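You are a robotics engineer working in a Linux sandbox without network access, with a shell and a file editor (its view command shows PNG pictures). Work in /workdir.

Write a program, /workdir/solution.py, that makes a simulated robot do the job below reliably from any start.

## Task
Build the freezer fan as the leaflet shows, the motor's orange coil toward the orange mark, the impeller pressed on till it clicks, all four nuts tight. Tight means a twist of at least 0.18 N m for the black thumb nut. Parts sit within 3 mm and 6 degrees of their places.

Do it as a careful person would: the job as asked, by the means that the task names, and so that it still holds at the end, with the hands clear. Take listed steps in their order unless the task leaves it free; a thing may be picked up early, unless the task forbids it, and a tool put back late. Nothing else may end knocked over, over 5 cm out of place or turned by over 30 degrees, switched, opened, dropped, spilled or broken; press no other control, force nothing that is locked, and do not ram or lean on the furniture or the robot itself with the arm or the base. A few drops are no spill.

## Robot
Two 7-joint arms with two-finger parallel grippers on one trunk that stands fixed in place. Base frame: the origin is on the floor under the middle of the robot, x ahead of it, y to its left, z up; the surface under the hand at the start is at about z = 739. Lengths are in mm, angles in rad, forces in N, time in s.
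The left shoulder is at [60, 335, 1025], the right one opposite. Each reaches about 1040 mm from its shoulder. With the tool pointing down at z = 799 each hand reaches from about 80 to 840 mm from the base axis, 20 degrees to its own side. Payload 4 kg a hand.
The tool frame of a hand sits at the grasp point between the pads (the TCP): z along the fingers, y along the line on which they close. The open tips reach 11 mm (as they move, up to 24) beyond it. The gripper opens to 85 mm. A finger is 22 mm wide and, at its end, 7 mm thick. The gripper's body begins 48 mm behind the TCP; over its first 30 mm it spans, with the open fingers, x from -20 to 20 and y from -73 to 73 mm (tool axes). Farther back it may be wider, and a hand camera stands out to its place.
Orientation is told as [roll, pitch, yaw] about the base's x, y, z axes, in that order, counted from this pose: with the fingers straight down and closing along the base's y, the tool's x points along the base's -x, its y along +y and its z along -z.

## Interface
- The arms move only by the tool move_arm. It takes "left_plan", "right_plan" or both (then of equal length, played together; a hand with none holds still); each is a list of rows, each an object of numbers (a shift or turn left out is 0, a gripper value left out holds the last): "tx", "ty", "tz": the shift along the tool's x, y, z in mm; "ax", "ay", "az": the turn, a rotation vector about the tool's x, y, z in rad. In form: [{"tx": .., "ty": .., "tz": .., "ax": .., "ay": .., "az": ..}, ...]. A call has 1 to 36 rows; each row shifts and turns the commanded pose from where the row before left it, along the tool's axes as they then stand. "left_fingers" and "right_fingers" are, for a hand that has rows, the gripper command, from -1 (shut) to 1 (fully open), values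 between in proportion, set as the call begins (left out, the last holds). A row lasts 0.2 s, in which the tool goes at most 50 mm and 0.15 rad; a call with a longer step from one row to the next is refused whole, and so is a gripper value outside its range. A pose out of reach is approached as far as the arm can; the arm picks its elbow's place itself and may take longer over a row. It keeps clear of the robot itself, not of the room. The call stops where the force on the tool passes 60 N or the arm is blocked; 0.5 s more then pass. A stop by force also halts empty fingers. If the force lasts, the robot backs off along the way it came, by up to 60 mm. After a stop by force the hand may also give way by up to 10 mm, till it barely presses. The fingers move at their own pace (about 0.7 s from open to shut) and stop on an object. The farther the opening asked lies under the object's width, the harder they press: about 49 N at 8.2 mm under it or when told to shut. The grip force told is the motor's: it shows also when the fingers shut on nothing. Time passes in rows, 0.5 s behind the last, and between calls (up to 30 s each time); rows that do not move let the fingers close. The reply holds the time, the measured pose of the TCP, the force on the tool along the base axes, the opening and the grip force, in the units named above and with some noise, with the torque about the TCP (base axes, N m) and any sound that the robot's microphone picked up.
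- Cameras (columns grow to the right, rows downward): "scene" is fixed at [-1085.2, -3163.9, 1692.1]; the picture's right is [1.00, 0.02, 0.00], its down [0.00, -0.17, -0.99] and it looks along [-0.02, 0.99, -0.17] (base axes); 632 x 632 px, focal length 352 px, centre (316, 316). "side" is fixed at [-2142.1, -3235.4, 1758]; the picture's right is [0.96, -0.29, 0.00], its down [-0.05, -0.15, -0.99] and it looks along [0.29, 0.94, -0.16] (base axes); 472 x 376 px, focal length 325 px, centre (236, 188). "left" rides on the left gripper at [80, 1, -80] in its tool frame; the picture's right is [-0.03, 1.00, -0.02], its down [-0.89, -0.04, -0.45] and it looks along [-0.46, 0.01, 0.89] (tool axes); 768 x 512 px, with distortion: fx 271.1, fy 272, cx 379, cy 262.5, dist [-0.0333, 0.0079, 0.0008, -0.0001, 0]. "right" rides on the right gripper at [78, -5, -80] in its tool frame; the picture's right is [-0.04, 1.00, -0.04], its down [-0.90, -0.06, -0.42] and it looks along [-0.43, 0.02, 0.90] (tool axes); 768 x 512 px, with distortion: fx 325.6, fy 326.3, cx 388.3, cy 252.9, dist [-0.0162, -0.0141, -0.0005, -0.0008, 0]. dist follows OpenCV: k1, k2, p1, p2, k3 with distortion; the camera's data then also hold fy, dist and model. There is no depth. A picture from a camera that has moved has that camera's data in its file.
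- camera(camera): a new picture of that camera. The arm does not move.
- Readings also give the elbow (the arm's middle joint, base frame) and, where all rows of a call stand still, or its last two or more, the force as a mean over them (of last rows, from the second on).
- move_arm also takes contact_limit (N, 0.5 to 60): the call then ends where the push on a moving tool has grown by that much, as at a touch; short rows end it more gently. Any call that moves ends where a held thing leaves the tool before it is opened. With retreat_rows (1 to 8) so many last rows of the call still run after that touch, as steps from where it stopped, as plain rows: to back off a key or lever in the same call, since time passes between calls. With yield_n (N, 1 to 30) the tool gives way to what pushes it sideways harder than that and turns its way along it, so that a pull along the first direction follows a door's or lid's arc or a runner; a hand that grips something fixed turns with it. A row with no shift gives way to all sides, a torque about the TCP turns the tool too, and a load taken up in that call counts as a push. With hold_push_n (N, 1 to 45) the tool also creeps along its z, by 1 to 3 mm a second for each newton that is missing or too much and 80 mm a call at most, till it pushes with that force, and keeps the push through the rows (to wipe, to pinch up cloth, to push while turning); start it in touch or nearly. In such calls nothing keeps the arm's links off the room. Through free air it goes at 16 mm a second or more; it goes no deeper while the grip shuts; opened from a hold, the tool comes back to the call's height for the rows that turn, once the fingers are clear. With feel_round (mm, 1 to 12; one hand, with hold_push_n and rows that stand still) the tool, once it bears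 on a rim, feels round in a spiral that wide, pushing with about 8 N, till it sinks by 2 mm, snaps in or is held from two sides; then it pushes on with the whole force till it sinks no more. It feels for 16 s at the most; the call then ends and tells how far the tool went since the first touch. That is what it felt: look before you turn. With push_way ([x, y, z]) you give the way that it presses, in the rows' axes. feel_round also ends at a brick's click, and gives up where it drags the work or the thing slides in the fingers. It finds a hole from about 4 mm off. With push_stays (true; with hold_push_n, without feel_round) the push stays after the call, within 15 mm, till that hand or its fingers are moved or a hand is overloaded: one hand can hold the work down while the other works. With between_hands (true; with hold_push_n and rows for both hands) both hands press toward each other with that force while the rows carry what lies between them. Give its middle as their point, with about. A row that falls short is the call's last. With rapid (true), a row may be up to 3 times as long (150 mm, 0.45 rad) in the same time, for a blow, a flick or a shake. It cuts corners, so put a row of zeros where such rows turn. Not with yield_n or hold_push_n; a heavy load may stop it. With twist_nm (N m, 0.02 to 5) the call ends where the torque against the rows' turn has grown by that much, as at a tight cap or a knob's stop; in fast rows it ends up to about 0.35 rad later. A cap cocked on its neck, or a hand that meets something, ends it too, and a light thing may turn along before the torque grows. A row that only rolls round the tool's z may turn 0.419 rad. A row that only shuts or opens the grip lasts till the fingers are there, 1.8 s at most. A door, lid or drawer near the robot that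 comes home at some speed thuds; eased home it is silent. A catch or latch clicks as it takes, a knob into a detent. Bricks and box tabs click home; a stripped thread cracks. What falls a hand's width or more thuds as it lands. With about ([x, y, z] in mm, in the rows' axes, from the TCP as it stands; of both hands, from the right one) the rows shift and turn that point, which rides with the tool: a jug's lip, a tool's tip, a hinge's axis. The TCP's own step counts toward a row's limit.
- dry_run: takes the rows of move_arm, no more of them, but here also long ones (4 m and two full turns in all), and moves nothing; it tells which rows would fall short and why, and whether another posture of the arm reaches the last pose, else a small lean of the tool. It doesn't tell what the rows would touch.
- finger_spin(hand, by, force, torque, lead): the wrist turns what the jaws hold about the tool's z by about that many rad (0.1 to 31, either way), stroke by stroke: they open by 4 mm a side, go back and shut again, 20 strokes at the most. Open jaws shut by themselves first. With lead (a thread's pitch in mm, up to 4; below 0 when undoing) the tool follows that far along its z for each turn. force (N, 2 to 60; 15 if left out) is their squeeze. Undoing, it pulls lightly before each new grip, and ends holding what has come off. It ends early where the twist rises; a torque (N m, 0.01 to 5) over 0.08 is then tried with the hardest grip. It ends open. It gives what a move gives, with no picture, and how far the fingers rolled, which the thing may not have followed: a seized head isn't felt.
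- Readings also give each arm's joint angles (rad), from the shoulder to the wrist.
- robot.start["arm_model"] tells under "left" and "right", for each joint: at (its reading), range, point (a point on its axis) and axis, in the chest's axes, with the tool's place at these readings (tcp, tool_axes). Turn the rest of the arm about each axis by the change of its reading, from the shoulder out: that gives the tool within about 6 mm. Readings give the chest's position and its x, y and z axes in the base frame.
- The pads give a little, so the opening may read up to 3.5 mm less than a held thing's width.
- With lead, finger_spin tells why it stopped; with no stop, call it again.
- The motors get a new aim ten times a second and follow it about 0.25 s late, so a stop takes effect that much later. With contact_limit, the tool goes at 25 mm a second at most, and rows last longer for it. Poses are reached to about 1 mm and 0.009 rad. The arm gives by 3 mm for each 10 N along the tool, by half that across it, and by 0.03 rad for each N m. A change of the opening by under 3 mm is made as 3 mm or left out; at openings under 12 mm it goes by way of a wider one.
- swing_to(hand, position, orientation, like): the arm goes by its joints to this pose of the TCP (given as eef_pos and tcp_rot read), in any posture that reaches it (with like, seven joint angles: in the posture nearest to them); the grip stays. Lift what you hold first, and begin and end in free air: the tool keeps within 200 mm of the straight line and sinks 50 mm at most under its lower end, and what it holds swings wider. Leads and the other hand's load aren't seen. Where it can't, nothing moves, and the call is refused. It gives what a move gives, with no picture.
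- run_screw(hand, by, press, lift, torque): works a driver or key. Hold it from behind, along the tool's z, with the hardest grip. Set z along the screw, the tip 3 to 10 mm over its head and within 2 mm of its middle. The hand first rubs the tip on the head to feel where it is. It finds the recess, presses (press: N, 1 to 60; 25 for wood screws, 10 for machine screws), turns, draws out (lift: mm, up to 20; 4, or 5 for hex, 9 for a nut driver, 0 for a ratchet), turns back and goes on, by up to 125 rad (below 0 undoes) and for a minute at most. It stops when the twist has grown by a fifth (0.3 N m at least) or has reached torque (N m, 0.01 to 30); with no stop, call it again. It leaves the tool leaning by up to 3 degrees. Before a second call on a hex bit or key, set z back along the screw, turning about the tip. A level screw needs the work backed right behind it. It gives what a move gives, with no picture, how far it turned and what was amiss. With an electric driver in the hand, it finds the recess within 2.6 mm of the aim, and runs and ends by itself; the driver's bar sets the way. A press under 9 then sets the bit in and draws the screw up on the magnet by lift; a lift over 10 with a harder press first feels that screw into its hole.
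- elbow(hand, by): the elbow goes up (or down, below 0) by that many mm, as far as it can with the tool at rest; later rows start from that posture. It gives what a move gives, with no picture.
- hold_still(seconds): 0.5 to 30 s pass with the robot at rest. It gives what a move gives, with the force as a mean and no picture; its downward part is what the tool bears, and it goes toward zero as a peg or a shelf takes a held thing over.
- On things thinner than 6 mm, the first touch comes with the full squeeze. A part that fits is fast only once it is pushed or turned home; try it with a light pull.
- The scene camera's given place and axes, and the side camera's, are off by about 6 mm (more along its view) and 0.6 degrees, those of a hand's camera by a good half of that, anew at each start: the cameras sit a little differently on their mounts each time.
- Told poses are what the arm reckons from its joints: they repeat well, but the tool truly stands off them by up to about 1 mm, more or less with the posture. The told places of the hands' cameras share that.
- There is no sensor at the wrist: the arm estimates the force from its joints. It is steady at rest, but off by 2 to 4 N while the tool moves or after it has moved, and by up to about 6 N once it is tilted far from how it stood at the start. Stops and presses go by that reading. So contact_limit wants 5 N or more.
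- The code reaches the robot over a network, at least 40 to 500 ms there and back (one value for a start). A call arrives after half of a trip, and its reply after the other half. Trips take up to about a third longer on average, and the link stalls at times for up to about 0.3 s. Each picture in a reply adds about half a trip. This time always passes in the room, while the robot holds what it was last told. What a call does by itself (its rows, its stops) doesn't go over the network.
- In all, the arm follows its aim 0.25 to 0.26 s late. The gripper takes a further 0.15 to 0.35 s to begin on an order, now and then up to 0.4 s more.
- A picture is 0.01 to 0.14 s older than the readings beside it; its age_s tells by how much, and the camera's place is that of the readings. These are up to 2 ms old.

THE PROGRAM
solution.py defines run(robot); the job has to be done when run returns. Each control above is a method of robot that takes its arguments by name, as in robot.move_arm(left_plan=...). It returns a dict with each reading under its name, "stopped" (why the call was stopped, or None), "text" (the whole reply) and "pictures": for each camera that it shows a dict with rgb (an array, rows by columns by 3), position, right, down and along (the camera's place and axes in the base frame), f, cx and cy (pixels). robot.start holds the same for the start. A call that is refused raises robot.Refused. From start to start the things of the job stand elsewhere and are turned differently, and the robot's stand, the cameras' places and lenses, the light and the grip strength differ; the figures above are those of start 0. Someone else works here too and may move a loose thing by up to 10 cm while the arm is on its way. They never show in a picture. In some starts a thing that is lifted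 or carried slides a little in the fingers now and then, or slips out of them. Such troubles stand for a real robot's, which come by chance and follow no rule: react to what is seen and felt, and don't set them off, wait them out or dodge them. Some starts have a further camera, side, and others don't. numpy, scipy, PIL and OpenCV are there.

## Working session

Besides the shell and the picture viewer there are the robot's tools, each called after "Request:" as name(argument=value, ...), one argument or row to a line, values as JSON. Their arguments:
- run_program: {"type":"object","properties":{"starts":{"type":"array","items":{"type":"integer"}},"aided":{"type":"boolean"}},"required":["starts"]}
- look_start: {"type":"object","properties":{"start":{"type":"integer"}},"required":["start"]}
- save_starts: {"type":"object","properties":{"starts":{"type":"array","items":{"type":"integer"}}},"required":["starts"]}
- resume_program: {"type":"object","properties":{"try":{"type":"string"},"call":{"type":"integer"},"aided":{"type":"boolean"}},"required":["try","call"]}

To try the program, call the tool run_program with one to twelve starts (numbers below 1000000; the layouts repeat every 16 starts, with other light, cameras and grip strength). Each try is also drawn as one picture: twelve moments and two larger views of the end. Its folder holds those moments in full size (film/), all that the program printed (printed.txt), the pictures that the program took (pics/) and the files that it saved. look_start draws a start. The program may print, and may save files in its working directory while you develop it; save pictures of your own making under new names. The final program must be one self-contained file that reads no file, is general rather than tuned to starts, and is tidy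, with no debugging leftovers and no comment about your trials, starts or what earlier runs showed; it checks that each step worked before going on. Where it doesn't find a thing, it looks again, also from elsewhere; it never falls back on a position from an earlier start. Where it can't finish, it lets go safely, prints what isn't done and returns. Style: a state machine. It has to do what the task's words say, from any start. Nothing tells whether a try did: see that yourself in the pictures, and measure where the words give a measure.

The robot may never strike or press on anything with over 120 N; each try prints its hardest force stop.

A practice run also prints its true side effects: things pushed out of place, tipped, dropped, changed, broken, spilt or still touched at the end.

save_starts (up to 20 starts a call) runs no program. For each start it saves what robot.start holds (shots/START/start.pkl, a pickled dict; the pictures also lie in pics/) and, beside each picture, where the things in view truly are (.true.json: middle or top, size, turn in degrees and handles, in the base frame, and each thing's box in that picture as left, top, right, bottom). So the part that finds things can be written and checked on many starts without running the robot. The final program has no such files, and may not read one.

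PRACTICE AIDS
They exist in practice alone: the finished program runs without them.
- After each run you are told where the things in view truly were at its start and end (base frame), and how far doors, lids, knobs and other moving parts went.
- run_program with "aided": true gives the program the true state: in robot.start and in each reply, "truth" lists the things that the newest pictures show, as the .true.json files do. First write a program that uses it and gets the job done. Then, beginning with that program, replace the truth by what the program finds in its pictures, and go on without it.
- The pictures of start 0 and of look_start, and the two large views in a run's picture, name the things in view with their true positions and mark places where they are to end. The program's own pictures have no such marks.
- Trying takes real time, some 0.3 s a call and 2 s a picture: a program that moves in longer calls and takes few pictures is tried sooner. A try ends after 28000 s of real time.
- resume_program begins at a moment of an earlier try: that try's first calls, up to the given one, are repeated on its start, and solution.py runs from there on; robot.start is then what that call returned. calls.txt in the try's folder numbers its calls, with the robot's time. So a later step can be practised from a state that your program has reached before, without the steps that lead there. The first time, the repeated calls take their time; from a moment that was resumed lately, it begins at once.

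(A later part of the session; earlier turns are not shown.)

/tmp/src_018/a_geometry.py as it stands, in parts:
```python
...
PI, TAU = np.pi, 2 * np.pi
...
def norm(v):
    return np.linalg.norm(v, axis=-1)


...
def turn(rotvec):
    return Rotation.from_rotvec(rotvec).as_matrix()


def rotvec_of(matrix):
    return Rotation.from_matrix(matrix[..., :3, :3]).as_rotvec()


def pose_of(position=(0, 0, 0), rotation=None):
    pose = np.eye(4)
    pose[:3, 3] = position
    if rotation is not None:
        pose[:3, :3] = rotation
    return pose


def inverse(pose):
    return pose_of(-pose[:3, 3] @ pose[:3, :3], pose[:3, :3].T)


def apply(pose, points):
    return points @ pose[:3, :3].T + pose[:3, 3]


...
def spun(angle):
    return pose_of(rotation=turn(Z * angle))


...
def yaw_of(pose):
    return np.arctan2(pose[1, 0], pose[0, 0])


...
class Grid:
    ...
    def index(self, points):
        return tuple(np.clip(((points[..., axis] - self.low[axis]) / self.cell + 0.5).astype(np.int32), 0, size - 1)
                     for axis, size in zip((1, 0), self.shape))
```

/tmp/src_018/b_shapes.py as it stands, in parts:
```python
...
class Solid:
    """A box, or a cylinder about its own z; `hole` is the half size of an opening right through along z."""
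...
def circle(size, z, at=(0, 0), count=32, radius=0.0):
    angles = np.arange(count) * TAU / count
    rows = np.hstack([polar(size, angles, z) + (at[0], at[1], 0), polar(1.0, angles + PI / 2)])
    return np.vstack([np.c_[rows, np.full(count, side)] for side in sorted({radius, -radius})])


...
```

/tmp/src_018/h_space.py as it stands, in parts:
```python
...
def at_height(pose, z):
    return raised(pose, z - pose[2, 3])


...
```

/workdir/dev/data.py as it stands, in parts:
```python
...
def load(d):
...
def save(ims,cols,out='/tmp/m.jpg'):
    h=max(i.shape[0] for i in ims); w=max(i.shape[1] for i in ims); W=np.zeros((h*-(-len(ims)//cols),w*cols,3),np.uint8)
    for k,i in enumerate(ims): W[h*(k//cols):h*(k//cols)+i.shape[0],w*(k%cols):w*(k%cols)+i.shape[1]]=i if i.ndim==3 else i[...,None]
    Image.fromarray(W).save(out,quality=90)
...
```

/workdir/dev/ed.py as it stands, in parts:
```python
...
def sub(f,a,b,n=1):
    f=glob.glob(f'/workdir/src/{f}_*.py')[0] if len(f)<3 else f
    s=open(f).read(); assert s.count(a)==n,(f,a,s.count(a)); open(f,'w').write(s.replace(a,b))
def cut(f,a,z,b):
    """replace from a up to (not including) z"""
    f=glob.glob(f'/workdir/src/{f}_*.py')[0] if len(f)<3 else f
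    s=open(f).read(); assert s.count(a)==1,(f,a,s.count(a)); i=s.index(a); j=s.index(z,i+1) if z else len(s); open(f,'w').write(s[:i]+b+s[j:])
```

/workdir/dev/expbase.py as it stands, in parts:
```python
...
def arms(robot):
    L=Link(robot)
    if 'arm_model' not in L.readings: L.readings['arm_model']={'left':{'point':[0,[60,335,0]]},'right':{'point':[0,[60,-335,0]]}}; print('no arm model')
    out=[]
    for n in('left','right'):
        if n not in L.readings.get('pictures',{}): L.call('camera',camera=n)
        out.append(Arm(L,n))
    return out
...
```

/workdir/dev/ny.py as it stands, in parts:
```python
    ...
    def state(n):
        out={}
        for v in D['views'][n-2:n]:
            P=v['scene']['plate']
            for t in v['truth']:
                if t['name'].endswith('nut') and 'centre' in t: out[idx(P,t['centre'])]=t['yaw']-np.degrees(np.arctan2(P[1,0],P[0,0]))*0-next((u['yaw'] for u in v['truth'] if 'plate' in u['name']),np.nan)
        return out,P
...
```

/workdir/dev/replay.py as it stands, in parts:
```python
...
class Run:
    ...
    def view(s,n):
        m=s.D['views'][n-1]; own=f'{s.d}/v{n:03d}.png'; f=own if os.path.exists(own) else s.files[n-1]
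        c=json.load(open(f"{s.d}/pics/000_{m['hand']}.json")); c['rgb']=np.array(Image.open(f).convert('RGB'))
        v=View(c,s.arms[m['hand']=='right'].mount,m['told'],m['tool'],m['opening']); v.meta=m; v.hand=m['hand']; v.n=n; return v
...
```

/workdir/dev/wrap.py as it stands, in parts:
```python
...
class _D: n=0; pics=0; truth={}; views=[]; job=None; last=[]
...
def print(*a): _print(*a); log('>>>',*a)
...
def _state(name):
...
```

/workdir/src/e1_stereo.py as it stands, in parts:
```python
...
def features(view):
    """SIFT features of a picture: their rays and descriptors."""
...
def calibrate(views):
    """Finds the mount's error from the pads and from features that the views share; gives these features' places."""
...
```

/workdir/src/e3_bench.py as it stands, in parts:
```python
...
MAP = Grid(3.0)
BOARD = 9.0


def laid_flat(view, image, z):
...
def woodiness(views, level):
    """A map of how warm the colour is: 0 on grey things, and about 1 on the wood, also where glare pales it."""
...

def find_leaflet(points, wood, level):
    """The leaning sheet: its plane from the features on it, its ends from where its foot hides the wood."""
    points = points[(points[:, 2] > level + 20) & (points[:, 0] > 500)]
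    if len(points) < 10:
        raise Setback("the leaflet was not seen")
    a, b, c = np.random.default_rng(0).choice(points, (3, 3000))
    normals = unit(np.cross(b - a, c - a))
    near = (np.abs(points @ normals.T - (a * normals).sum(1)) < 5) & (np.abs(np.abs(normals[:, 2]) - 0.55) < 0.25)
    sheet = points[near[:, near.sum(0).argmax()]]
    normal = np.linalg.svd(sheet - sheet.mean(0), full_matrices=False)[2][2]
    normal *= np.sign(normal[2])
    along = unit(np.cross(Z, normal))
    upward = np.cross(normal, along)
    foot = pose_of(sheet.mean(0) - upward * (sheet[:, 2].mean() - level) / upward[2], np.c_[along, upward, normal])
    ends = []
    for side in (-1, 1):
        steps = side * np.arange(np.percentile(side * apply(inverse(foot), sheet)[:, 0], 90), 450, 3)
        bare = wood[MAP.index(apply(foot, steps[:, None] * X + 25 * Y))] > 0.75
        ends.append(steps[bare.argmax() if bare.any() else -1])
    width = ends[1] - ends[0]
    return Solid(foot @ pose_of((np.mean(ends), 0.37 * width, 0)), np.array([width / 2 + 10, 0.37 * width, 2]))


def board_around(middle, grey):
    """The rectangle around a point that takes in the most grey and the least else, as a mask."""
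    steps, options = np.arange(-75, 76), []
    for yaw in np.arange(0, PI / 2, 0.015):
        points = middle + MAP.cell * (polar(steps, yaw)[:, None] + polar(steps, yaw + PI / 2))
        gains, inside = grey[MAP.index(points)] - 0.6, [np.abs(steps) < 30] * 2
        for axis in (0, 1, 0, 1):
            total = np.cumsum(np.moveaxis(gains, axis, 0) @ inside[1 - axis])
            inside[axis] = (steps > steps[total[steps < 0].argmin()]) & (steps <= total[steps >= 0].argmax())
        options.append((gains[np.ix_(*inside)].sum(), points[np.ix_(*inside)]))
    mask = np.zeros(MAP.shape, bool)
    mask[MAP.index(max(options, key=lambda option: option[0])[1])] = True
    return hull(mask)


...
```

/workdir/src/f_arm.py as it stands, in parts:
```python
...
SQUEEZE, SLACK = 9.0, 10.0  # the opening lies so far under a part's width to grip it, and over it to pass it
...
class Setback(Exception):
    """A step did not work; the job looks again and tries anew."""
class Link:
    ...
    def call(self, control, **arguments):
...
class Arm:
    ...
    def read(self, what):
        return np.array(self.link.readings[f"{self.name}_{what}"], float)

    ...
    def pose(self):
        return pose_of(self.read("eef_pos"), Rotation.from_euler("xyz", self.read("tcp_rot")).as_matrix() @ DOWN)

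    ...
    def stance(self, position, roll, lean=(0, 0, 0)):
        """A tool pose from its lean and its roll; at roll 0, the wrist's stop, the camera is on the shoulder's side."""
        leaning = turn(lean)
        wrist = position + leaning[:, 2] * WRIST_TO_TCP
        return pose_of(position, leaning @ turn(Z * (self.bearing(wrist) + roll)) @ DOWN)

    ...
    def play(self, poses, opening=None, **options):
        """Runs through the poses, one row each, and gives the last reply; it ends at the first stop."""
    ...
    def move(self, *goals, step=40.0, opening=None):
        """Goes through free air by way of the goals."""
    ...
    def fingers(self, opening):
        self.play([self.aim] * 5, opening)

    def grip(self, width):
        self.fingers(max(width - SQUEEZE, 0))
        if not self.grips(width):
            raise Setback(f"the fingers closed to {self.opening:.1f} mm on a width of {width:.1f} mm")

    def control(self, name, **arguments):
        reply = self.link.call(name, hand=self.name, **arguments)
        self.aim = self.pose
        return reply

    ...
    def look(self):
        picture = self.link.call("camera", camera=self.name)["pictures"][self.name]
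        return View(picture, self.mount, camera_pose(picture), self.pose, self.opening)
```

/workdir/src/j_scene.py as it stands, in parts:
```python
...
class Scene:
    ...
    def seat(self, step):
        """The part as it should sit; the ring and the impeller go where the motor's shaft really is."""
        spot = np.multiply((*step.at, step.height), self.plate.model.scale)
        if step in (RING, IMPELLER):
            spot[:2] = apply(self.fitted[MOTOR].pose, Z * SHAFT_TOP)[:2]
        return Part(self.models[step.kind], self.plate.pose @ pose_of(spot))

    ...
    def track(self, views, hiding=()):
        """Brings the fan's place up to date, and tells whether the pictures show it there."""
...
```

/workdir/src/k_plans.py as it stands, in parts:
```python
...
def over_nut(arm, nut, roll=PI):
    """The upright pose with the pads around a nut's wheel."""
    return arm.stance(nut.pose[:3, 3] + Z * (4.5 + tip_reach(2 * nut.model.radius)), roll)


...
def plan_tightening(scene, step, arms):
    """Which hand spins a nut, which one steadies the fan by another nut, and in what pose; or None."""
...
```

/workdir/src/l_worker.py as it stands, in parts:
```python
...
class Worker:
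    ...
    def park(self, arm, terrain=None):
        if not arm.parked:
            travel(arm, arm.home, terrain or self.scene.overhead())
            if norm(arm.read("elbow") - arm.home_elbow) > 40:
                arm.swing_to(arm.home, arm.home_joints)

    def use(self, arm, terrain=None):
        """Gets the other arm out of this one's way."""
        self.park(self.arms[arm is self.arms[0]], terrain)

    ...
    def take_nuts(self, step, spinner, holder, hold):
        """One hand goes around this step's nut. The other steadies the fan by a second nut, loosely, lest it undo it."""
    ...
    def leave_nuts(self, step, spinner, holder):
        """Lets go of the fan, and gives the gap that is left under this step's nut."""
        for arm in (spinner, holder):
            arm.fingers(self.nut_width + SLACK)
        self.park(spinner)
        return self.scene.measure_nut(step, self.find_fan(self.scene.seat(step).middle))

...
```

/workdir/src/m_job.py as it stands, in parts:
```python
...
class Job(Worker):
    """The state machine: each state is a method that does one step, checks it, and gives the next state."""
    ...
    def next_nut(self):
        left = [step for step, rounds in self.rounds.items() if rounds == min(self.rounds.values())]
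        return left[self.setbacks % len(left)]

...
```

```bash
cd /workdir; cat dev/rbuild.sh; cat dev/ed.py; ls dev; python - <<'E'
import pickle
for r in ('266','263','270','260'):
    S=pickle.load(open(f'/workdir/runs/019_start{r}/state.pkl','rb'))['states']
    print(r,[(n,len(b['fitted']),sum(b['rounds'])) for n,b in S][8:24])
E
```

```text
#!/bin/bash
# usage: rbuild.sh "[('RUN',CALL),...]" 'stop condition' limit [experiment.py]
cd /workdir; (cat src/*.py dev/wrap.py dev/resume.py $4; echo "POINTS=$1"; echo "STOP=lambda j: ${2:-False}"; echo "LIMIT=${3:-9000}") > solution.py; python -c "exec(open('/workdir/solution.py').read())" && rm -f log.txt && echo built
import glob
def sub(f,a,b,n=1):
    f=glob.glob(f'/workdir/src/{f}_*.py')[0] if len(f)<3 else f
    s=open(f).read(); assert s.count(a)==n,(f,a,s.count(a)); open(f,'w').write(s.replace(a,b))
def cut(f,a,z,b):
    """replace from a up to (not including) z"""
    f=glob.glob(f'/workdir/src/{f}_*.py')[0] if len(f)<3 else f
    s=open(f).read(); assert s.count(a)==1,(f,a,s.count(a)); i=s.index(a); j=s.index(z,i+1) if z else len(s); open(f,'w').write(s[:i]+b+s[j:])
ba0.py
ba1.py
base0.py
bench_points.pkl
build.sh
cal.pkl
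cal0.py
cal1.py
cal2.py
cam0.py
collect.py
data.py
dense0.py
dims.py
dims2.py
ed.py
exp1.py
exp2.py
exp3.py
exp4.py
expbase.py
fing0.py
fing1.py
fingers.pkl
fits.pkl
geo0.py
geoviews.pkl
head.py
ins.py
lg.sh
log.py
map.py
mont.py
mounts.pkl
new_017_start160.pkl
new_017_start164.pkl
new_017_start165.pkl
new_017_start167.pkl
new_017_start168.pkl
new_017_start169.pkl
new_017_start170.pkl
new_017_start171.pkl
new_017_start172.pkl
new_017_start174.pkl
new_018_start164.pkl
new_018_start165.pkl
new_018_start168.pkl
new_018_start171.pkl
new_018_start173.pkl
new_018_start177.pkl
new_018_start178.pkl
new_018_start179.pkl
new_018_start182.pkl
new_018_start191.pkl
nuts.py
ny.py
points.pkl
rbuild.sh
replay.py
resume.py
seg.sh
show.sh
slips.py
t_bench.py
t_caught.py
t_elbow.py
t_find.py
t_hand.py
t_ident.py
t_ident2.py
t_plan.py
t_survey.py
t_tight.py
t_tight2.py
tw.py
wrap.py
zerr.py
266 [(260, 6, 0), (285, 7, 0), (310, 8, 0), (335, 9, 0), (359, 10, 0), (382, 11, 0), (405, 12, 0), (428, 13, 0), (451, 14, 0), (474, 14, 1), (497, 14, 2), (520, 14, 3), (544, 14, 4), (595, 14, 3), (616, 14, 4), (669, 14, 3)]
263 [(287, 6, 0), (312, 7, 0), (338, 8, 0), (363, 9, 0), (387, 10, 0), (410, 11, 0), (433, 12, 0), (460, 13, 0), (483, 14, 0), (505, 14, 1), (528, 14, 2), (549, 14, 3), (572, 14, 4), (606, 14, 5), (645, 14, 6), (679, 14, 7)]
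270 [(324, 5, 0), (349, 6, 0), (374, 7, 0), (401, 8, 0), (426, 9, 0), (457, 9, 0), (483, 10, 0), (506, 11, 0), (529, 12, 0), (552, 13, 0), (581, 13, 0), (593, 13, 0), (615, 13, 0), (627, 13, 0), (639, 13, 0), (690, 13, 0)]
260 [(276, 4, 0), (303, 5, 0), (328, 6, 0), (354, 7, 0), (376, 7, 0), (388, 7, 0), (437, 7, 0), (451, 7, 0), (463, 7, 0), (484, 7, 0), (496, 7, 0), (517, 7, 0)]
```

```bash
cd /workdir; cat dev/resume.py; cp -r src /tmp/src_019; cat > dev/exp5.py <<'E'

def _exp(j):
    S=j.scene; W=j.nut_width
    step=j.next_nut(); hands=plan_tightening(S,step,j.arms); sp=hands[0]
    j.take_nuts(step,*hands)
    def yaw(tag):
        sp.look(); c=S.seat(step).middle
        t=min((t for t in _D.last if t['name'].endswith('nut')),key=lambda t:norm(t['centre']-c)); p=[t['yaw'] for t in _D.last if 'plate' in t['name']]
        print(tag,t['centre'],t['yaw'],p)
    def fs(**k):
        r=sp.control('finger_spin',**k); yaw(f"spin {k} "+' '.join(l for l in r['text'].split('\n') if l.startswith(('fingers r','strokes','stopped')))); return r
    sp.grip(W)
    for _ in range(6):
        if fs(by=12.57,lead=1,torque=0.05)['stopped']: break
    for t in (0.1,0.15,0.2,0.25,0.3,0.4,0.5,0.7): fs(by=3,torque=t)
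    def recentre(dx=0):
        sp.fingers(W+SLACK); S.track([sp.look()]); sp.move(at_height(over_nut(sp,S.seat(step),PI+1),sp.aim[2,3])@pose_of((dx,0,0)),step=10); sp.fingers(0)
    for size in (0.1,0.4):
        recentre()
        ms=[]
        for _ in range(2):
            sp.play([sp.aim@spun(a) for a in np.arange(size,1.21,size)]); ms.append(sp.read('moment')[2])
        yaw(f'rows {size} {ms}')
    for t in (0.15,0.2,0.3,0.4):
        recentre(); a=sp.aim; r=sp.play([sp.aim@spun(a) for a in np.arange(.05,1.5,.05)],twist_nm=t); yaw(f"twist_nm {t} {r['stopped']} {norm(rotvec_of(inverse(a)@sp.pose)):.2f}")
    j.leave_nuts(step,*hands[:2])
    L=j.arms[0]; j.use(L); j.park(L)
    L.move(L.stance(np.array([520,150,950]),PI-1.6)); print('elbow',L.read('elbow'),L.read('eef_pos'),L.aim[:3,3])
    a=L.aim; r=j.link.call('elbow',hand='left',by=300); print(r['text'][-400:]); print(L.read('elbow'),L.read('eef_pos'),r['time_s'])
    L.play([a]*2); print(L.read('elbow'),L.read('eef_pos'))
    for _ in range(3): r=j.link.call('elbow',hand='left',by=300); print(L.read('elbow'),L.read('eef_pos'),r['time_s'],r['stopped'])
    L.play([a]*2); print(L.read('elbow'),L.read('eef_pos'))
    for by in (-5,20,-15,40): r=j.link.call('elbow',hand='left',by=by); print(by,L.read('elbow'),L.read('eef_pos'),r['time_s'],r['stopped'])
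    L.play([a]*2); print(L.read('elbow'),L.read('eef_pos'))
    return None
_exp.__name__='run_down'; Job.run_down=_exp; _state('run_down')
E
dev/rbuild.sh "[('019_start266',451)]" False 9000 dev/exp5.py
```

```text
def run(robot):
    def when(rc): return next(float(l.split()[1]) for l in open(f'/workdir/runs/{rc[0]}/calls.txt') if l.split()[0]==str(rc[1]))
    RUN,CALL=min(POINTS,key=lambda rc:abs(when(rc)-robot.start['time_s']))
    D=_pk.load(open(f'/workdir/runs/{RUN}/state.pkl','rb'))
    j=Job.__new__(Job); j.link=Link(robot); j.arms=[]
    for a in D['arms']:
        arm=Arm.__new__(Arm); vars(arm).update(a); arm.mount=Mount(a['mount']); arm.link=j.link; arm.aim=arm.pose; arm.strained=0; j.arms.append(arm)
    bench=Bench.__new__(Bench); vars(bench).update(D['bench']); bench.leaflet=Solid(**bench.leaflet); vars(bench).setdefault('board',9.0)
    b=dict(D['states'])[CALL]; _D.n=CALL
    S=j.scene=Scene(bench,Part(plate_model().sized(b['scale']),b['plate']))
    S.loose=[Part(S.models[k],p) for k,p in b['loose']]
    for k,p in b['fitted'].items(): S.record(STEPS[k],Part(S.models[STEPS[k].kind],b['plate']@p))
    j.chance=np.random.default_rng(0); j.carry=j.part=j.step=None; j.setbacks=j.choices=0; j.clicked=b['clicked']
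    j.slides=b.get('slides',1); j.rounds=dict(zip(NUTS[::2]+NUTS[1::2],b.get('rounds',[0]*4)))
    for a,r in zip(j.arms,D.get('rises',(0,0))): a.mount.rise=r
    j.survey=j.choose; _D.job=j
    if 'experiment' in globals(): experiment(j)
    else: j.run()
built
```

Request:
resume_program(
  try="019_start266",
  call=451,
  aided=true,
)

```text
start 266: the program ran to its end; ended at 1691 s after 96 calls; force stops 0; side effects: none; picture: runs/020_start266/film.png
truly, at the start (base frame, mm): fan base plate middle [685.0, 69.0, 788.0], turned -164.0 degrees; motor cushion middle [495.0, 248.0, 750.0], turned -94.0 degrees; fan motor middle [564.0, 353.0, 775.0], turned -99.0 degrees; drip ring middle [714.0, 368.0, 748.0], turned 97.0 degrees; fan shroud middle [731.0, 273.0, 761.0], turned 180.0 degrees; fan guard middle [688.0, -223.0, 751.0], turned -88.0 degrees; fan spacer middle [672.0, 377.0, 767.0], turned -83.0 degrees; fan spacer middle [538.0, 287.0, 767.0], turned 152.0 degrees; fan spacer middle [476.0, 435.0, 767.0], turned -72.0 degrees; fan spacer middle [669.0, 420.0, 767.0], turned 41.0 degrees; fan impeller middle [547.0, -164.0, 757.0], turned 67.0 degrees; black thumb nut middle [608.0, -326.0, 751.0], turned -50.0 degrees; black thumb nut middle [516.0, -339.0, 751.0], turned 178.0 degrees; black thumb nut middle [592.0, -361.0, 751.0], turned 73.0 degrees; black thumb nut middle [702.0, -348.0, 751.0], turned 30.0 degrees; fan guard board middle [621.0, -251.0, 740.0], turned -110.0 degrees
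truly, at the end (base frame, mm): fan base plate middle [597.0, 26.0, 788.0], turned -166.0 degrees; fan motor middle [597.0, 34.0, 777.0], turned -166.0 degrees; fan shroud middle [598.0, 26.0, 805.0], turned -166.0 degrees; fan guard middle [597.0, 26.0, 830.0], turned -76.0 degrees; fan spacer middle [527.0, 68.0, 765.0], turned -175.0 degrees; fan spacer middle [667.0, -16.0, 765.0], turned 122.0 degrees; fan spacer middle [555.0, -44.0, 765.0], turned 24.0 degrees; fan impeller middle [598.0, 26.0, 804.0], turned 77.0 degrees; black thumb nut middle [555.0, -43.0, 832.0], turned 23.0 degrees; black thumb nut middle [666.0, -16.0, 838.0], turned -159.0 degrees; black thumb nut middle [639.0, 95.0, 838.0], turned 165.0 degrees; black thumb nut middle [528.0, 68.0, 838.0], turned 67.0 degrees; fan motor board middle [607.0, 320.0, 740.0], turned -94.0 degrees; fan leaflet middle [958.0, 122.0, 868.0], turned -88.0 degrees
truly, parts that move: cleaning cupboard first door turns from 0 (shut) to 95 (open) degrees: 0 at the start, 0 to 0 on the way, 0 at the end
torque asked for [561.0, -47.0, 832.0] 50.0 [-163.0]
spin {'by': 3, 'torque': 0.25} fingers rolled: 0.035 strokes: 2 stopped: the twist at the wrist rose to the torque asked for [561.0, -47.0, 832.0] 43.0 [-163.0]
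spin {'by': 3, 'torque': 0.3} fingers rolled: 0.017 strokes: 2 stopped: the twist at the wrist rose to the torque asked for [561.0, -47.0, 832.0] 37.0 [-163.0]
spin {'by': 3, 'torque': 0.4} fingers rolled: 3.002 strokes: 4 [561.0, -47.0, 832.0] 31.0 [-163.0]
spin {'by': 3, 'torque': 0.5} fingers rolled: 2.286 strokes: 4 stopped: the twist at the wrist rose to the torque asked for [560.0, -47.0, 832.0] 30.0 [-163.0]
spin {'by': 3, 'torque': 0.7} fingers rolled: 3.002 strokes: 3 [560.0, -47.0, 832.0] 29.0 [-163.0]
rows 0.1 [np.float64(-0.12), np.float64(0.01)] [558.0, -45.0, 832.0] 26.0 [-165.0]
rows 0.4 [np.float64(-0.16), np.float64(0.06)] [555.0, -43.0, 832.0] 24.0 [-166.0]
twist_nm 0.15 stopped in row 2 (right hand): the torque grew by the amount asked; the commanded pose is now the measured one 0.01 [555.0, -43.0, 832.0] 24.0 [-166.0]
twist_nm 0.2 stopped in row 3 (right hand): the torque grew by the amount asked; the commanded pose is now the measured one 0.05 [555.0, -43.0, 832.0] 25.0 [-166.0]
twist_nm 0.3 stopped in row 4 (right hand): the torque grew by the amount asked; the commanded pose is now the measured one 0.17 [555.0, -43.0, 832.0] 25.0 [-166.0]
twist_nm 0.4 None 1.44 [555.0, -43.0, 832.0] 23.0 [-166.0]
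elbow [ 285.7  318.  1378.9] [520.4 150.  948.6] [520.2 150.  949.3]
 1
right_eef_pos: [290.0, -315.0, 1059.9]
right_tcp_rot: [-0.002, 0.003, -3.057]
right_ft_force: [-0.8, -0.6, -0.2]
right_moment: [0.01, -0.01, -0.17]
right_width: 34.8
right_grasp_force: 0.1
right_joint angles: [0.002, -0.183, -0.044, 1.976, -0.01, 1.347, 0.042]
right_elbow: [-16.9, -335.9, 1438.1]
chest position: [-0.1, 0.0, 1024.8]
chest axes: [[1.0, 0.0, 0.0], [0.0, 1.0, 0.0], [0.0, 0.0, 1.0]]
[ 273.9  295.  1386.1] [520.1 150.1 949. ] 1676.8
[ 274.1  296.  1385.8] [520.2 150.2 948.9]
[ 274.1  296.  1385.8] [520.2 150.2 948.9] 1679.3 None
[ 274.1  296.  1385.8] [520.2 150.2 948.9] 1680.5 None
[ 274.1  296.  1385.8] [520.2 150.2 948.9] 1681.7 None
[ 274.1  296.  1385.8] [520.2 150.2 948.9]
-5 [ 274.1  296.  1385.8] [520.2 150.2 948.9] 1684.3 None
20 [ 274.1  296.  1385.8] [520.2 150.2 949. ] 1685.5 None
-15 [ 296.1  336.1 1373.1] [520.4 150.1 949.4] 1687.3 None
40 [ 263.   272.2 1389. ] [520.3 150.2 949.5] 1689.4 None
[ 263.   272.2 1389. ] [520.2 150.1 949.2]
```

```bash
cd /workdir; head -8 runs/020_start266/printed.txt | cut -c1-200; grep " elbow " runs/020_start266/log.txt | cut -c1-330 | head -9
```

```text
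spin {'by': 12.57, 'lead': 1, 'torque': 0.05} fingers rolled: 12.566 strokes: 5 [561.0, -47.0, 836.0] -75.0 [-163.0]
spin {'by': 12.57, 'lead': 1, 'torque': 0.05} fingers rolled: 12.566 strokes: 5 [561.0, -47.0, 834.0] -76.0 [-163.0]
spin {'by': 12.57, 'lead': 1, 'torque': 0.05} fingers rolled: 12.566 strokes: 5 [561.0, -47.0, 833.0] -77.0 [-163.0]
spin {'by': 12.57, 'lead': 1, 'torque': 0.05} fingers rolled: 3.543 strokes: 4 stopped: the twist at the wrist rose to the torque asked for [561.0, -47.0, 832.0] 76.0 [-163.0]
spin {'by': 3, 'torque': 0.1} fingers rolled: 0.035 strokes: 2 stopped: the twist at the wrist rose to the torque asked for [561.0, -47.0, 832.0] 64.0 [-163.0]
spin {'by': 3, 'torque': 0.15} fingers rolled: 0.192 strokes: 2 stopped: the twist at the wrist rose to the torque asked for [561.0, -47.0, 832.0] 52.0 [-163.0]
spin {'by': 3, 'torque': 0.2} fingers rolled: 0.035 strokes: 2 stopped: the twist at the wrist rose to the torque asked for [561.0, -47.0, 832.0] 50.0 [-163.0]
spin {'by': 3, 'torque': 0.25} fingers rolled: 0.035 strokes: 2 stopped: the twist at the wrist rose to the torque asked for [561.0, -47.0, 832.0] 43.0 [-163.0]
[536 p28] >>> elbow [ 285.7  318.  1378.9] [520.4 150.  948.6] [520.2 150.  949.3]
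[537 p28]    1676.8 l elbow {'by': 300} [520.1, 150.1, 949.0] [0.005, 0.002, 1.162] F [0.4, 0.6, 1.0] Mz -0.09 w 85.1 0.1 left hand out of reach, approached as far as the arm can: row 1 (1.0s)
[539 p28]    1679.3 l elbow {'by': 300} [520.2, 150.2, 948.9] [0.005, 0.0, 1.162] F [0.3, 0.5, 0.8] Mz -0.11 w 85.1 0.2 left hand out of reach, approached as far as the arm can: row 1 (0.7s)
[540 p28]    1680.5 l elbow {'by': 300} [520.2, 150.2, 948.9] [0.005, 0.0, 1.162] F [0.5, 0.6, 0.9] Mz -0.1 w 85.1 0.1 left hand out of reach, approached as far as the arm can: row 1 (0.8s)
[541 p28]    1681.7 l elbow {'by': 300} [520.2, 150.2, 948.9] [0.005, 0.0, 1.162] F [0.5, 0.6, 1.0] Mz -0.07 w 85.1 0.1 left hand out of reach, approached as far as the arm can: row 1 (0.7s)
[543 p28]    1684.3 l elbow {'by': -5} [520.2, 150.2, 948.9] [0.005, 0.0, 1.162] F [0.4, 0.6, 0.9] Mz -0.08 w 85.1 0.1  (0.7s)
[544 p28]    1685.5 l elbow {'by': 20} [520.2, 150.2, 949.0] [0.005, 0.0, 1.162] F [0.3, 0.6, 1.1] Mz -0.08 w 85.1 0.0  (0.8s)
[545 p28]    1687.3 l elbow {'by': -15} [520.4, 150.1, 949.4] [0.005, 0.0, 1.162] F [0.1, -0.1, 0.7] Mz -0.08 w 85.1 0.1  (1.1s)
[546 p28]    1689.4 l elbow {'by': 40} [520.3, 150.2, 949.5] [0.005, 0.0, 1.162] F [0.6, -0.7, 0.7] Mz -0.09 w 85.1 0.0 left hand out of reach, approached as far as the arm can: row 1 (1.3s)
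```

```bash
cd /workdir; cat src/e1_stereo.py; cat > /tmp/t.py <<'E'
exec(open('/workdir/dev/replay.py').read())
R=Run('019_start267')
V=[R.view(n) for n in range(1,31)]
for a in R.arms: a.mount.error=pose_of()
for k in (12,30):
    pts=np.vstack([calibrate([v for v in V[:k] if v.hand==h]) for h in('left','right')])
    level=np.median(pts[pts[:,2]<775,2])-BOARD
    P=pts[(pts[:,2]>level+20)&(pts[:,0]>500)]; print(k,len(pts),len(P),level,[a.mount.error[:3,3] for a in R.arms])
    im=np.full((700,1300,3),255,np.uint8)
    for p in P:
        cv2.circle(im,(int(350-p[1]/3),int(700-(p[0]-400)/2)),2,(0,0,0),-1); cv2.circle(im,(int(700+(p[0]-400)/2),int(650-(p[2]-700))),2,(200,0,0),-1)
    pickle.dump((P,level),open(f'/tmp/p{k}.pkl','wb'))
save([im],1)
E
python /tmp/t.py; grep map_bench runs/019_start267/log.txt | cut -c1-150
```

```text
# ------------------------------------------------------------------------- calibration by features


@lru_cache(maxsize=40)
def features(view):
    """SIFT features of a picture: their rays and descriptors."""
    grey = blur(cv2.cvtColor(view.rgb, cv2.COLOR_RGB2GRAY), 0.5)
    even = np.uint8(np.clip(128 * (grey + 10) / (blur(grey, 25) + 10), 0, 255))
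    spots, codes = cv2.SIFT_create(1500, contrastThreshold=0.01).detectAndCompute(even, cv2.erode(view.unhidden, disc(8)))
    rays = view.rays([spot.pt for spot in spots])
    central = norm(rays[:, :2]) < 1.3
    return unit(rays[central]), np.sqrt(codes / codes.sum(1, keepdims=True))[central]


def meeting(poses_a, rays_a, poses_b, rays_b):
    """Where pairs of rays come closest, and by what angle they miss each other."""
    a, b = (np.einsum("...ij,...j->...i", pose[..., :3, :3], ray) for pose, ray in ((poses_a, rays_a), (poses_b, rays_b)))
    base, across = poses_b[..., :3, 3] - poses_a[..., :3, 3], np.cross(a, b)
    reach = (np.cross(base, b) * across).sum(1) / ((across ** 2).sum(1) + 1e-12)
    miss = (base * across).sum(1) / np.hypot(norm(np.cross(base, a)), norm(np.cross(base, b)))
    return poses_a[..., :3, 3] + a * reach[:, None], np.where((reach > 40) & (norm(across) > 0.1), miss, 1.0)


def pad_sights(views):
    """Points of the open pads in the told camera's axes, and the rays on which it truly sees them."""
    told = np.mean([inverse(view.tool) @ view.told for view in views], 0)
    picture = {**views[0].picture, "rgb": np.median([view.rgb for view in views], 0)}
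    still = View(picture, views[0].mount, told, pose_of(), views[0].opening)
    still.unhidden = np.ones(still.rgb.shape[:2])
    pads = fit(Part(pads_model(), pose_of()), [still], (1.5, 1.5, 1.5, 0.006, 0.006, 0.006), axes=pose_of(), widest=5.0)
    pads = fit(pads, [still], (3, 3, 3, 0.03, 0.03, 0.03), axes=pose_of(), widest=1.5)
    points = pads.model.rows[:None if support(pads, [still]) > 0.7 else 0:4, :3]
    return apply(inverse(told), points), unit(apply(inverse(still.pose) @ pads.pose, points))


def calibrate(views):
    """Finds the mount's error from the pads and from features that the views share; gives these features' places."""
    found, pairs = [features(view) for view in views], []
    for (a, (rays_a, codes_a)), (b, (rays_b, codes_b)) in itertools.combinations(zip(views, found), 2):
        unlike = 1 - codes_a @ codes_b.T
        nearest, second = np.partition(unlike, 1, axis=1)[:, :2].T
        partners = rays_b[unlike.argmin(1)]
        points, miss = meeting(a.pose, rays_a, b.pose, partners)
        good = np.flatnonzero((nearest < 0.55 * second) & (np.abs(miss) < 0.03) & (points[:, 2] > 680))
        pairs += [(a.told, rays_a[k], b.told, partners[k], min(1, 40 / len(good))) for k in good]
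    if len(pairs) < 30:
        raise Setback("too few features to calibrate a camera")
    told_a, rays_a, told_b, rays_b, weights = map(np.array, zip(*pairs))

    def met(numbers):
        error = pose_of(4 * numbers[:3], turn(0.008 * numbers[3:]))
        return error, *meeting(told_a @ error, rays_a, told_b @ error, rays_b)

    def misfit(numbers, usual, pad_points, pad_rays):
        error, _, miss = met(numbers)
        return np.r_[np.sign(miss) * np.sqrt(0.3 * weights * np.log1p((miss / usual) ** 2)), numbers,
                     200 * (unit(apply(inverse(error), pad_points)) - pad_rays).ravel()]

    rough = least_squares(misfit, np.zeros(6), args=(0.008, *np.zeros((2, 0, 3)))).x
    views[0].mount.error = met(rough)[0]
    views[0].mount.error, points, miss = met(least_squares(misfit, rough, args=(0.002, *pad_sights(views))).x)
    return points[np.abs(miss) < 0.003]


12 181 34 737.1303850855215 [array([0.69, 1.18, 4.8 ]), array([-0.52,  0.34, -1.54])]
30 1253 334 733.6451076176619 [array([0.78, 1.14, 4.78]), array([-0.65,  0.44, -1.6 ])]
[30 p12]  map_bench: level 737.1 front 450.0 boards 146916 leaflet [ 568.12 -163.07  840.27] [152.83 105.69   2.  ] room (np.float64(470.0), np.float6
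    bench, model = self.map_bench(views), plate_model().sized(0.96)
  File "solution.py", line 1846, in map_bench
```

View /tmp/m.jpg

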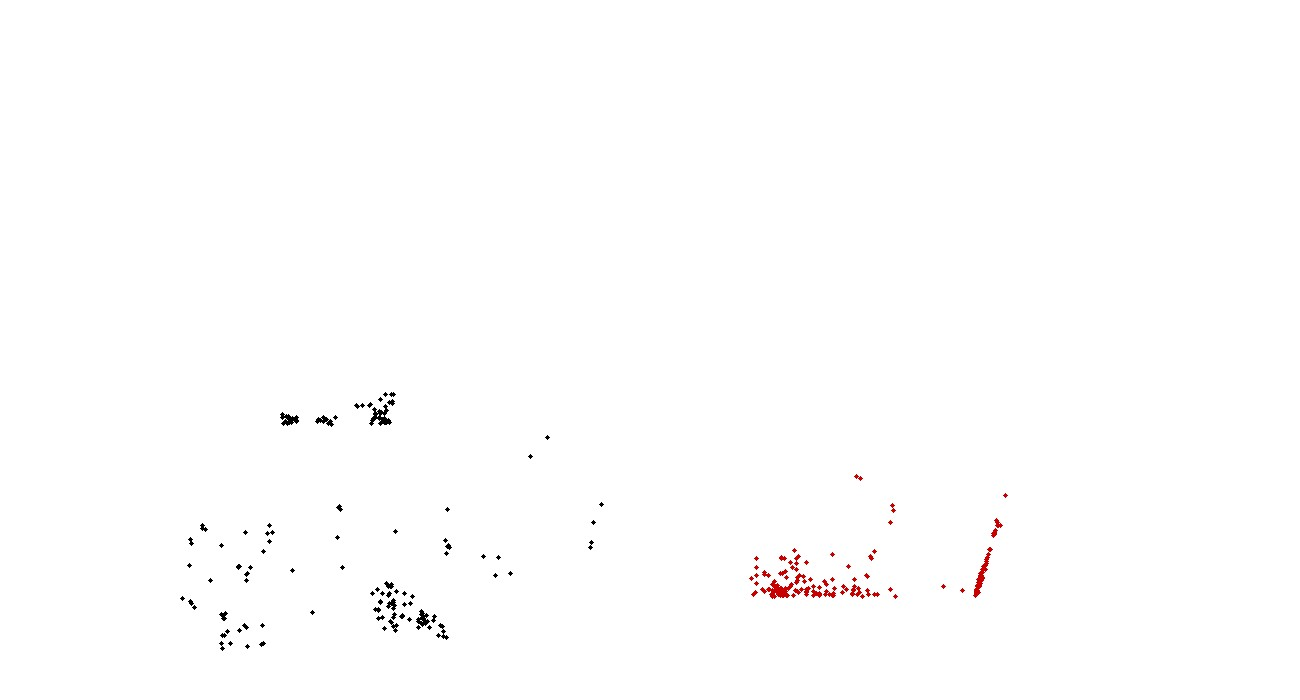

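```bash
cd /workdir; cat > /tmp/t.py <<'E'
exec(open('/workdir/dev/replay.py').read())
out={}
for d in sorted(glob.glob('/workdir/runs/01[789]*')):
    R=Run(d); V=[R.view(n) for n in range(1,31)]
    for a in R.arms: a.mount.error=pose_of()
    if '256' in d: V=[R.view(n) for n in range(13,43)]
    res=[]
    for k in (12,30):
        pts=np.vstack([calibrate([v for v in V[:k] if v.hand==h]) for h in('left','right')])
        level=np.median(pts[pts[:,2]<775,2])-BOARD
        res.append((pts,np.float16(woodiness(V[:k],level+BOARD/2)),level))
    features.cache_clear()
    t=[t for t in R.truth if 'leaflet' in t['name']][0]
    L=R.D['bench'] and R.bench.leaflet
    out[d[-12:]]=res,t
    print(d[-12:],t['centre'],t['yaw'],L and (L.pose[:3,3].round(),L.pose[:3,2],L.half[:2].round()),[((p[:,0]>t['centre'][0]-110)&(p[:,2]>l+20)).sum() for p,w,l in res],flush=True)
pickle.dump(out,open('/tmp/leaf.pkl','wb'))
E
timeout 570 python /tmp/t.py | sed 's/array//g; s/np.int64//g; s/  */ /g'
```

```text
017_start160 [898.0, -112.0, 872.0] -96.0 (([ 877., -114., 878.]), ([-0.86, 0.09, 0.5 ]), ([228., 161.])) [(108), (392)]
017_start164 [970.0, -99.0, 881.0] -86.0 (([ 948., -105., 884.]), ([-0.87, -0.06, 0.48]), ([226., 160.])) [(102), (384)]
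017_start165 [871.0, 49.0, 863.0] -86.0 (([853., 47., 871.]), ([-0.86, -0.07, 0.5 ]), ([226., 160.])) [(216), (330)]
017_start167 [869.0, -19.0, 872.0] -101.0 (([ 871., -155., 965.]), ([-0.85, 0.17, 0.5 ]), ([360., 259.])) [(236), (499)]
017_start168 [1026.0, 12.0, 863.0] -85.0 (([1002., 12., 865.]), ([-0.86, -0.08, 0.5 ]), ([224., 159.])) [(38), (225)]
017_start169 [956.0, -24.0, 864.0] -103.0 (([937., -19., 869.]), ([-0.84, 0.19, 0.5 ]), ([224., 159.])) [(76), (363)]
017_start170 [958.0, 122.0, 868.0] -88.0 (([934., 121., 870.]), ([-0.87, -0.04, 0.49]), ([223., 158.])) [(103), (317)]
017_start171 [1041.0, 36.0, 869.0] -89.0 (([1019., 34., 869.]), ([-0.86, -0.01, 0.51]), ([221., 156.])) [(13), (119)]
017_start172 [859.0, 93.0, 864.0] -102.0 (([840., 97., 869.]), ([-0.84, 0.17, 0.51]), ([228., 161.])) [(224), (489)]
017_start174 [933.0, -128.0, 872.0] -95.0 (([ 928., -178., 911.]), ([-0.86, 0.07, 0.5 ]), ([273., 195.])) [(59), (292)]
018_start164 [970.0, -99.0, 881.0] -86.0 (([ 947., -103., 885.]), ([-0.87, -0.06, 0.49]), ([224., 159.])) [(104), (376)]
018_start165 [871.0, 49.0, 863.0] -86.0 (([852., 49., 872.]), ([-0.86, -0.07, 0.5 ]), ([225., 159.])) [(217), (364)]
018_start168 [1026.0, 12.0, 863.0] -85.0 (([1002., 11., 862.]), ([-0.86, -0.08, 0.5 ]), ([223., 157.])) [(39), (228)]
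018_start171 [1041.0, 36.0, 869.0] -89.0 (([1021., 37., 871.]), ([-0.86, -0.02, 0.51]), ([223., 157.])) [(19), (170)]
018_start173 [864.0, 119.0, 876.0] -77.0 (([842., 114., 877.]), ([-0.85, -0.19, 0.49]), ([223., 158.])) [(222), (589)]
018_start177 [946.0, -100.0, 864.0] -95.0 (([912., -50., 836.]), ([-0.86, 0.08, 0.5 ]), ([174., 121.])) [(105), (326)]
018_start178 [945.0, 120.0, 866.0] -100.0 (([924., 124., 867.]), ([-0.85, 0.14, 0.51]), ([224., 158.])) [(154), (405)]
018_start179 [932.0, -16.0, 864.0] -84.0 (([914., -17., 871.]), ([-0.86, -0.09, 0.5 ]), ([224., 158.])) [(114), (344)]
018_start182 [1033.0, 36.0, 879.0] -93.0 (([1006., 38., 888.]), ([-0.89, 0.06, 0.45]), ([226., 160.])) [(58), (227)]
018_start191 [859.0, -10.0, 873.0] -84.0 (([818., 30., 848.]), ([-0.86, -0.09, 0.5 ]), ([180., 126.])) [(492), (967)]
019_start256 [898.0, -112.0, 872.0] -96.0 (([ 875., -112., 873.]), ([-0.86, 0.09, 0.5 ]), ([222., 157.])) [(80), (272)]
019_start257 [946.0, -100.0, 864.0] -95.0 (([925., -99., 868.]), ([-0.87, 0.08, 0.49]), ([226., 160.])) [(28), (224)]
019_start259 [932.0, -16.0, 864.0] -84.0 (([893., 23., 844.]), ([-0.86, -0.08, 0.5 ]), ([184., 129.])) [(132), (345)]
019_start260 [970.0, -99.0, 881.0] -86.0 (([ 949., -100., 886.]), ([-0.87, -0.07, 0.49]), ([225., 159.])) [(82), (317)]
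019_start261 [871.0, 49.0, 863.0] -86.0 (([850., 45., 868.]), ([-0.86, -0.07, 0.5 ]), ([223., 158.])) [(209), (491)]
019_start262 [1033.0, 36.0, 879.0] -93.0 (([1014., 38., 883.]), ([-0.86, 0.04, 0.51]), ([223., 158.])) [(25), (155)]
019_start263 [869.0, -19.0, 872.0] -101.0 (([844., 32., 850.]), ([-0.85, 0.17, 0.51]), ([183., 128.])) [(234), (532)]
019_start265 [956.0, -24.0, 864.0] -103.0 (([937., -21., 871.]), ([-0.85, 0.2 , 0.49]), ([227., 161.])) [(66), (334)]
019_start266 [958.0, 122.0, 868.0] -88.0 (([937., 122., 874.]), ([-0.87, -0.04, 0.49]), ([226., 160.])) [(77), (302)]
019_start267 [1041.0, 36.0, 869.0] -89.0 None [(6), (80)]
019_start268 [859.0, 93.0, 864.0] -102.0 (([841., 97., 871.]), ([-0.85, 0.18, 0.5 ]), ([226., 160.])) [(292), (560)]
019_start270 [933.0, -129.0, 872.0] -95.0 (([902., -78., 849.]), ([-0.86, 0.08, 0.5 ]), ([178., 124.])) [(150), (365)]
```

```bash
cd /workdir; cat src/a_geometry.py | sed -n 1,125p; sed -n '/^class Solid/,/^def tube/p' src/b_shapes.py
```

```text
"""Builds the freezer fan in the leaflet's order.

The hand cameras are calibrated on the bench's grain, the parts are found by fitting their edges in
several pictures, and a state machine (class Job) then fetches, fits and checks one part after another.
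Lengths are in mm, angles in rad; a pose is a 4 x 4 matrix in the base frame.
"""
import itertools
from collections import Counter, namedtuple
from dataclasses import dataclass, field, replace
from functools import cache, cached_property, lru_cache

import cv2
import numpy as np
from scipy import ndimage, sparse
from scipy.optimize import least_squares
from scipy.sparse.csgraph import dijkstra
from scipy.spatial.transform import Rotation

# ---------------------------------------------------------------------------------------- geometry

PI, TAU = np.pi, 2 * np.pi
X, Y, Z = np.eye(3)
DOWN = np.diag([-1.0, 1.0, -1.0])


def norm(v):
    return np.linalg.norm(v, axis=-1)


def dot(a, b):
    return (a * b).sum(-1)


def unit(v):
    return v / np.maximum(norm(v), 1e-9)[..., None]


def wrap(angle):
    return (angle + PI) % TAU - PI


def turn(rotvec):
    return Rotation.from_rotvec(rotvec).as_matrix()


def rotvec_of(matrix):
    return Rotation.from_matrix(matrix[..., :3, :3]).as_rotvec()


def pose_of(position=(0, 0, 0), rotation=None):
    pose = np.eye(4)
    pose[:3, 3] = position
    if rotation is not None:
        pose[:3, :3] = rotation
    return pose


def inverse(pose):
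    return pose_of(-pose[:3, 3] @ pose[:3, :3], pose[:3, :3].T)


def apply(pose, points):
    return points @ pose[:3, :3].T + pose[:3, 3]


def raised(pose, by):
    return pose_of(Z * by) @ pose


def spun(angle):
    return pose_of(rotation=turn(Z * angle))


def swing(source, target):
    """The shortest turn that takes one unit vector to another, as a rotation vector."""
    axis = np.cross(source, target)
    return unit(axis) * np.arctan2(norm(axis), source @ target)


def tilt_of(pose):
    return np.arccos(np.clip(pose[2, 2], -1, 1))


def yaw_of(pose):
    return np.arctan2(pose[1, 0], pose[0, 0])


def polar(radius, angle, z=0.0):
    return np.stack(np.broadcast_arrays(radius * np.cos(angle), radius * np.sin(angle), z), -1)


def blur(image, sigma):
    return cv2.GaussianBlur(np.asarray(image, np.float32), (0, 0), sigma)


def disc(radius):
    size = 2 * int(round(radius)) + 1
    return cv2.getStructuringElement(cv2.MORPH_ELLIPSE, (size, size))


def sample(image, pixels):
    """Bilinear values at an array of pixels with two leading axes; zero outside the image."""
    return cv2.remap(image, np.ascontiguousarray(pixels, np.float32), None, cv2.INTER_LINEAR)


@dataclass
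class Grid:
    """Square cells over the ground that the arms can reach; rows run along y, columns along x."""
    cell: float
    low: tuple = (150.0, -760.0)
    high: tuple = (1150.0, 760.0)

    @property
    def shape(self):
        return tuple(np.ceil(np.subtract(self.high, self.low)[::-1] / self.cell).astype(int))

    def points(self, z):
        rows, columns = np.indices(self.shape)
        return np.dstack([columns * self.cell + self.low[0], rows * self.cell + self.low[1], np.full(self.shape, z)])

    def index(self, points):
        return tuple(np.clip(((points[..., axis] - self.low[axis]) / self.cell + 0.5).astype(np.int32), 0, size - 1)
                     for axis, size in zip((1, 0), self.shape))


class Solid:
    """A box, or a cylinder about its own z; `hole` is the half size of an opening right through along z."""
    pose: np.ndarray
    half: np.ndarray
    round: bool = False
    hole: np.ndarray = None

    def sized(self, scale):
        return Solid(pose_of(self.pose[:3, 3] * scale, self.pose[:3, :3]), self.half * scale, self.round,
                     None if self.hole is None else self.hole * scale)

    def grown(self, by):
        return Solid(self.pose, np.maximum(self.half + by, 0.1), self.round,
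                     None if self.hole is None else self.hole + (-by, -by, by))

    def _across(self, points, half):
        if self.round:
            return norm(points[..., :2]) - half[0]
        beyond = np.abs(points[..., :2]) - half[:2]
        return norm(np.maximum(beyond, 0)) + np.minimum(beyond.max(-1), 0)

    def distance(self, points):
        local = apply(inverse(self.pose), points)
        across = self._across(local, self.half)
        if self.hole is not None:
            across = np.maximum(across, -self._across(local, self.hole))
        along = np.abs(local[..., 2]) - self.half[2]
        return np.hypot(np.maximum(across, 0), np.maximum(along, 0)) + np.minimum(np.maximum(across, along), 0)

    def _span(self, eye, rays, half):
        low, high = (-half - eye) / rays, (half - eye) / rays
        enter, leave = np.minimum(low, high).max(1), np.maximum(low, high).min(1)
        if self.round:
            flat = (rays[:, :2] ** 2).sum(1)
            middle = -(rays[:, :2] @ eye[:2]) / flat
            reach = np.sqrt(np.maximum(middle ** 2 - (eye[:2] @ eye[:2] - half[0] ** 2) / flat, 0))
            enter, leave = np.maximum(enter, middle - reach), np.minimum(leave, middle + reach)
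        return np.maximum(np.minimum(leave, 1) - np.maximum(enter, 0), 0)

    def crossed(self, eye, points):
        """How much material lies on the way from the eye to each point."""
        rays = (points - eye) @ self.pose[:3, :3] + 1e-7
        eye = apply(inverse(self.pose), eye)
        share = self._span(eye, rays, self.half)
        if self.hole is not None:
            share = share - self._span(eye, rays, self.hole)
        return share * norm(rays)

    def cloud(self, step):
        """Points on the surface, about `step` apart."""
        def spread(half):
            return np.linspace(-half, half, int(np.ceil(2 * half / step)) + 1)
        if self.round:
            inner = 0.0 if self.hole is None else self.hole[0]
            radii = (inner + self.half[0]) / 2 + spread((self.half[0] - inner) / 2)
            points = np.vstack([polar(r, np.linspace(0, TAU, int(TAU * r / step) + 3)[1:], z)
                                for r in radii for z in spread(self.half[2])])
        else:
            points = np.array(list(itertools.product(*map(spread, self.half))))
        points = apply(self.pose, points)
        return points[np.abs(self.distance(points)) < 0.01]


def block(half_x, half_y, low, high, at=(0, 0), yaw=0.0, hole=None):
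    half = np.array([half_x, half_y, (high - low) / 2])
    pose = pose_of((at[0], at[1], (low + high) / 2), turn(Z * yaw))
    return Solid(pose, half, False, np.array([*hole, half[2]]) if hole else None)


def tube(radius, low, high, at=(0, 0), bore=0.0):
```

```bash
cd /workdir; python - <<'E'
exec(open('dev/ed.py').read())
sub('a',"from scipy import ndimage, sparse","from scipy import ndimage")
sub('e3',"BOARD = 9.0\n","BOARD = 9.0\nLEAFLET_HALF, LEAFLET_LEAN = np.array([214.0, 152.0, 0.0]), PI / 6\n")
cut('e3','def find_leaflet','def board_around','''def find_leaflet(points, wood, level):
    """The sheet that leans behind the parts: its plane from the features on it, its middle from the wood that it hides."""
    points = points[(points[:, 2] > level + 20) & (points[:, 0] > 650)] - level * Z
    if len(points) < 3:
        raise Setback("the leaflet was not seen")
    planes = []
    for yaw in np.arange(-0.4, 0.4, 0.01):
        axes = turn(Z * (yaw - PI / 2)) @ turn(X * (PI / 2 - LEAFLET_LEAN))
        along, _, before = (points @ axes).T
        votes = np.exp(-((before - before[:, None]) / 4) ** 2) * np.minimum(points[:, 2], 80)
        best = votes.sum(1).argmax()
        planes.append((votes[best], along, axes, before[best]))
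    votes, along, axes, before = max(planes, key=lambda plane: plane[0].sum())
    foot = pose_of(level * Z + axes @ (0, -before * np.tan(LEAFLET_LEAN), before), axes)
    steps = np.arange(-600, 600, 3.0)
    hidden = 0.75 - np.clip(wood[MAP.index(apply(foot, steps[:, None] * X + 25 * Y))], 0.4, 1.1)
    fits = [hidden[np.abs(steps - middle) < LEAFLET_HALF[0]].sum()
            + 30 * votes[np.abs(along - middle) < LEAFLET_HALF[0]].sum() / votes.sum() for middle in steps]
    return Solid(foot @ pose_of((steps[np.argmax(fits)], LEAFLET_HALF[1], 0)), LEAFLET_HALF + (8, 8, 2))


''')
E
cat > /tmp/t.py <<'E'
exec(open('/workdir/dev/replay.py').read())
for k,(res,t) in pickle.load(open('/tmp/leaf.pkl','rb')).items():
    o=[]
    for p,w,l in res:
        L=find_leaflet(p,np.float32(w),l); o.append([*apply(inverse(L.pose),np.array(t['centre'])).round(),round(np.degrees(yaw_of(L.pose))-t['yaw'])])
    print(k[-3:],np.array(o,int).ravel(),end=' ')
E
python /tmp/t.py | sed 's/  */ /g'
```

```text
160 [ -2 13 -21 0 -2 15 -20 0] 164 [ -4 15 -20 1 -1 15 -20 1] 165 [ -3 6 -20 0 0 9 -21 1] 167 [ -1 10 -19 0 2 13 -20 0] 168 [ 1 15 -24 0 1 17 -22 0] 169 [ 0 8 -20 0 1 13 -20 0] 170 [ 0 9 -21 0 0 16 -21 0] 171 [ 3 12 -21 -1 1 15 -20 0] 172 [ 2 9 -20 1 2 14 -20 1] 174 [ -1 4 -19 0 -1 10 -20 0] 164 [ -4 13 -22 0 -4 15 -20 0] 165 [ 0 5 -21 1 0 8 -21 1] 168 [ 0 14 -21 -1 4 18 -22 0] 171 [ -2 12 -21 0 0 15 -20 0] 173 [ 0 13 -21 0 0 16 -20 0] 177 [ -3 4 -22 0 -1 12 -21 -1] 178 [ 4 11 -21 0 1 14 -20 0] 179 [ -2 4 -20 0 1 9 -21 0] 182 [ 2 14 -20 0 1 15 -21 0] 191 [ -1 7 -20 1 -1 13 -20 0] 256 [ 4 15 -20 0 -2 15 -20 0] 257 [ 0 9 -19 0 0 16 -20 0] 259 [ -2 9 -20 -1 1 11 -21 -1] 260 [ -1 13 -21 1 2 14 -20 1] 261 [ -3 8 -21 1 0 12 -21 1] 262 [-200 16 -28 4 2 12 -19 0] 263 [ 2 9 -19 0 2 12 -19 0]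 265 [ -3 8 -17 0 -2 13 -20 0] 266 [ 1 10 -20 1 0 14 -21 0] 267 [ 305 111 -192 21 1 16 -20 0] 268 [ 2 5 -20 1 2 11 -20 1] 270 [ 0 8 -19 0 0 11 -19 0] 
```

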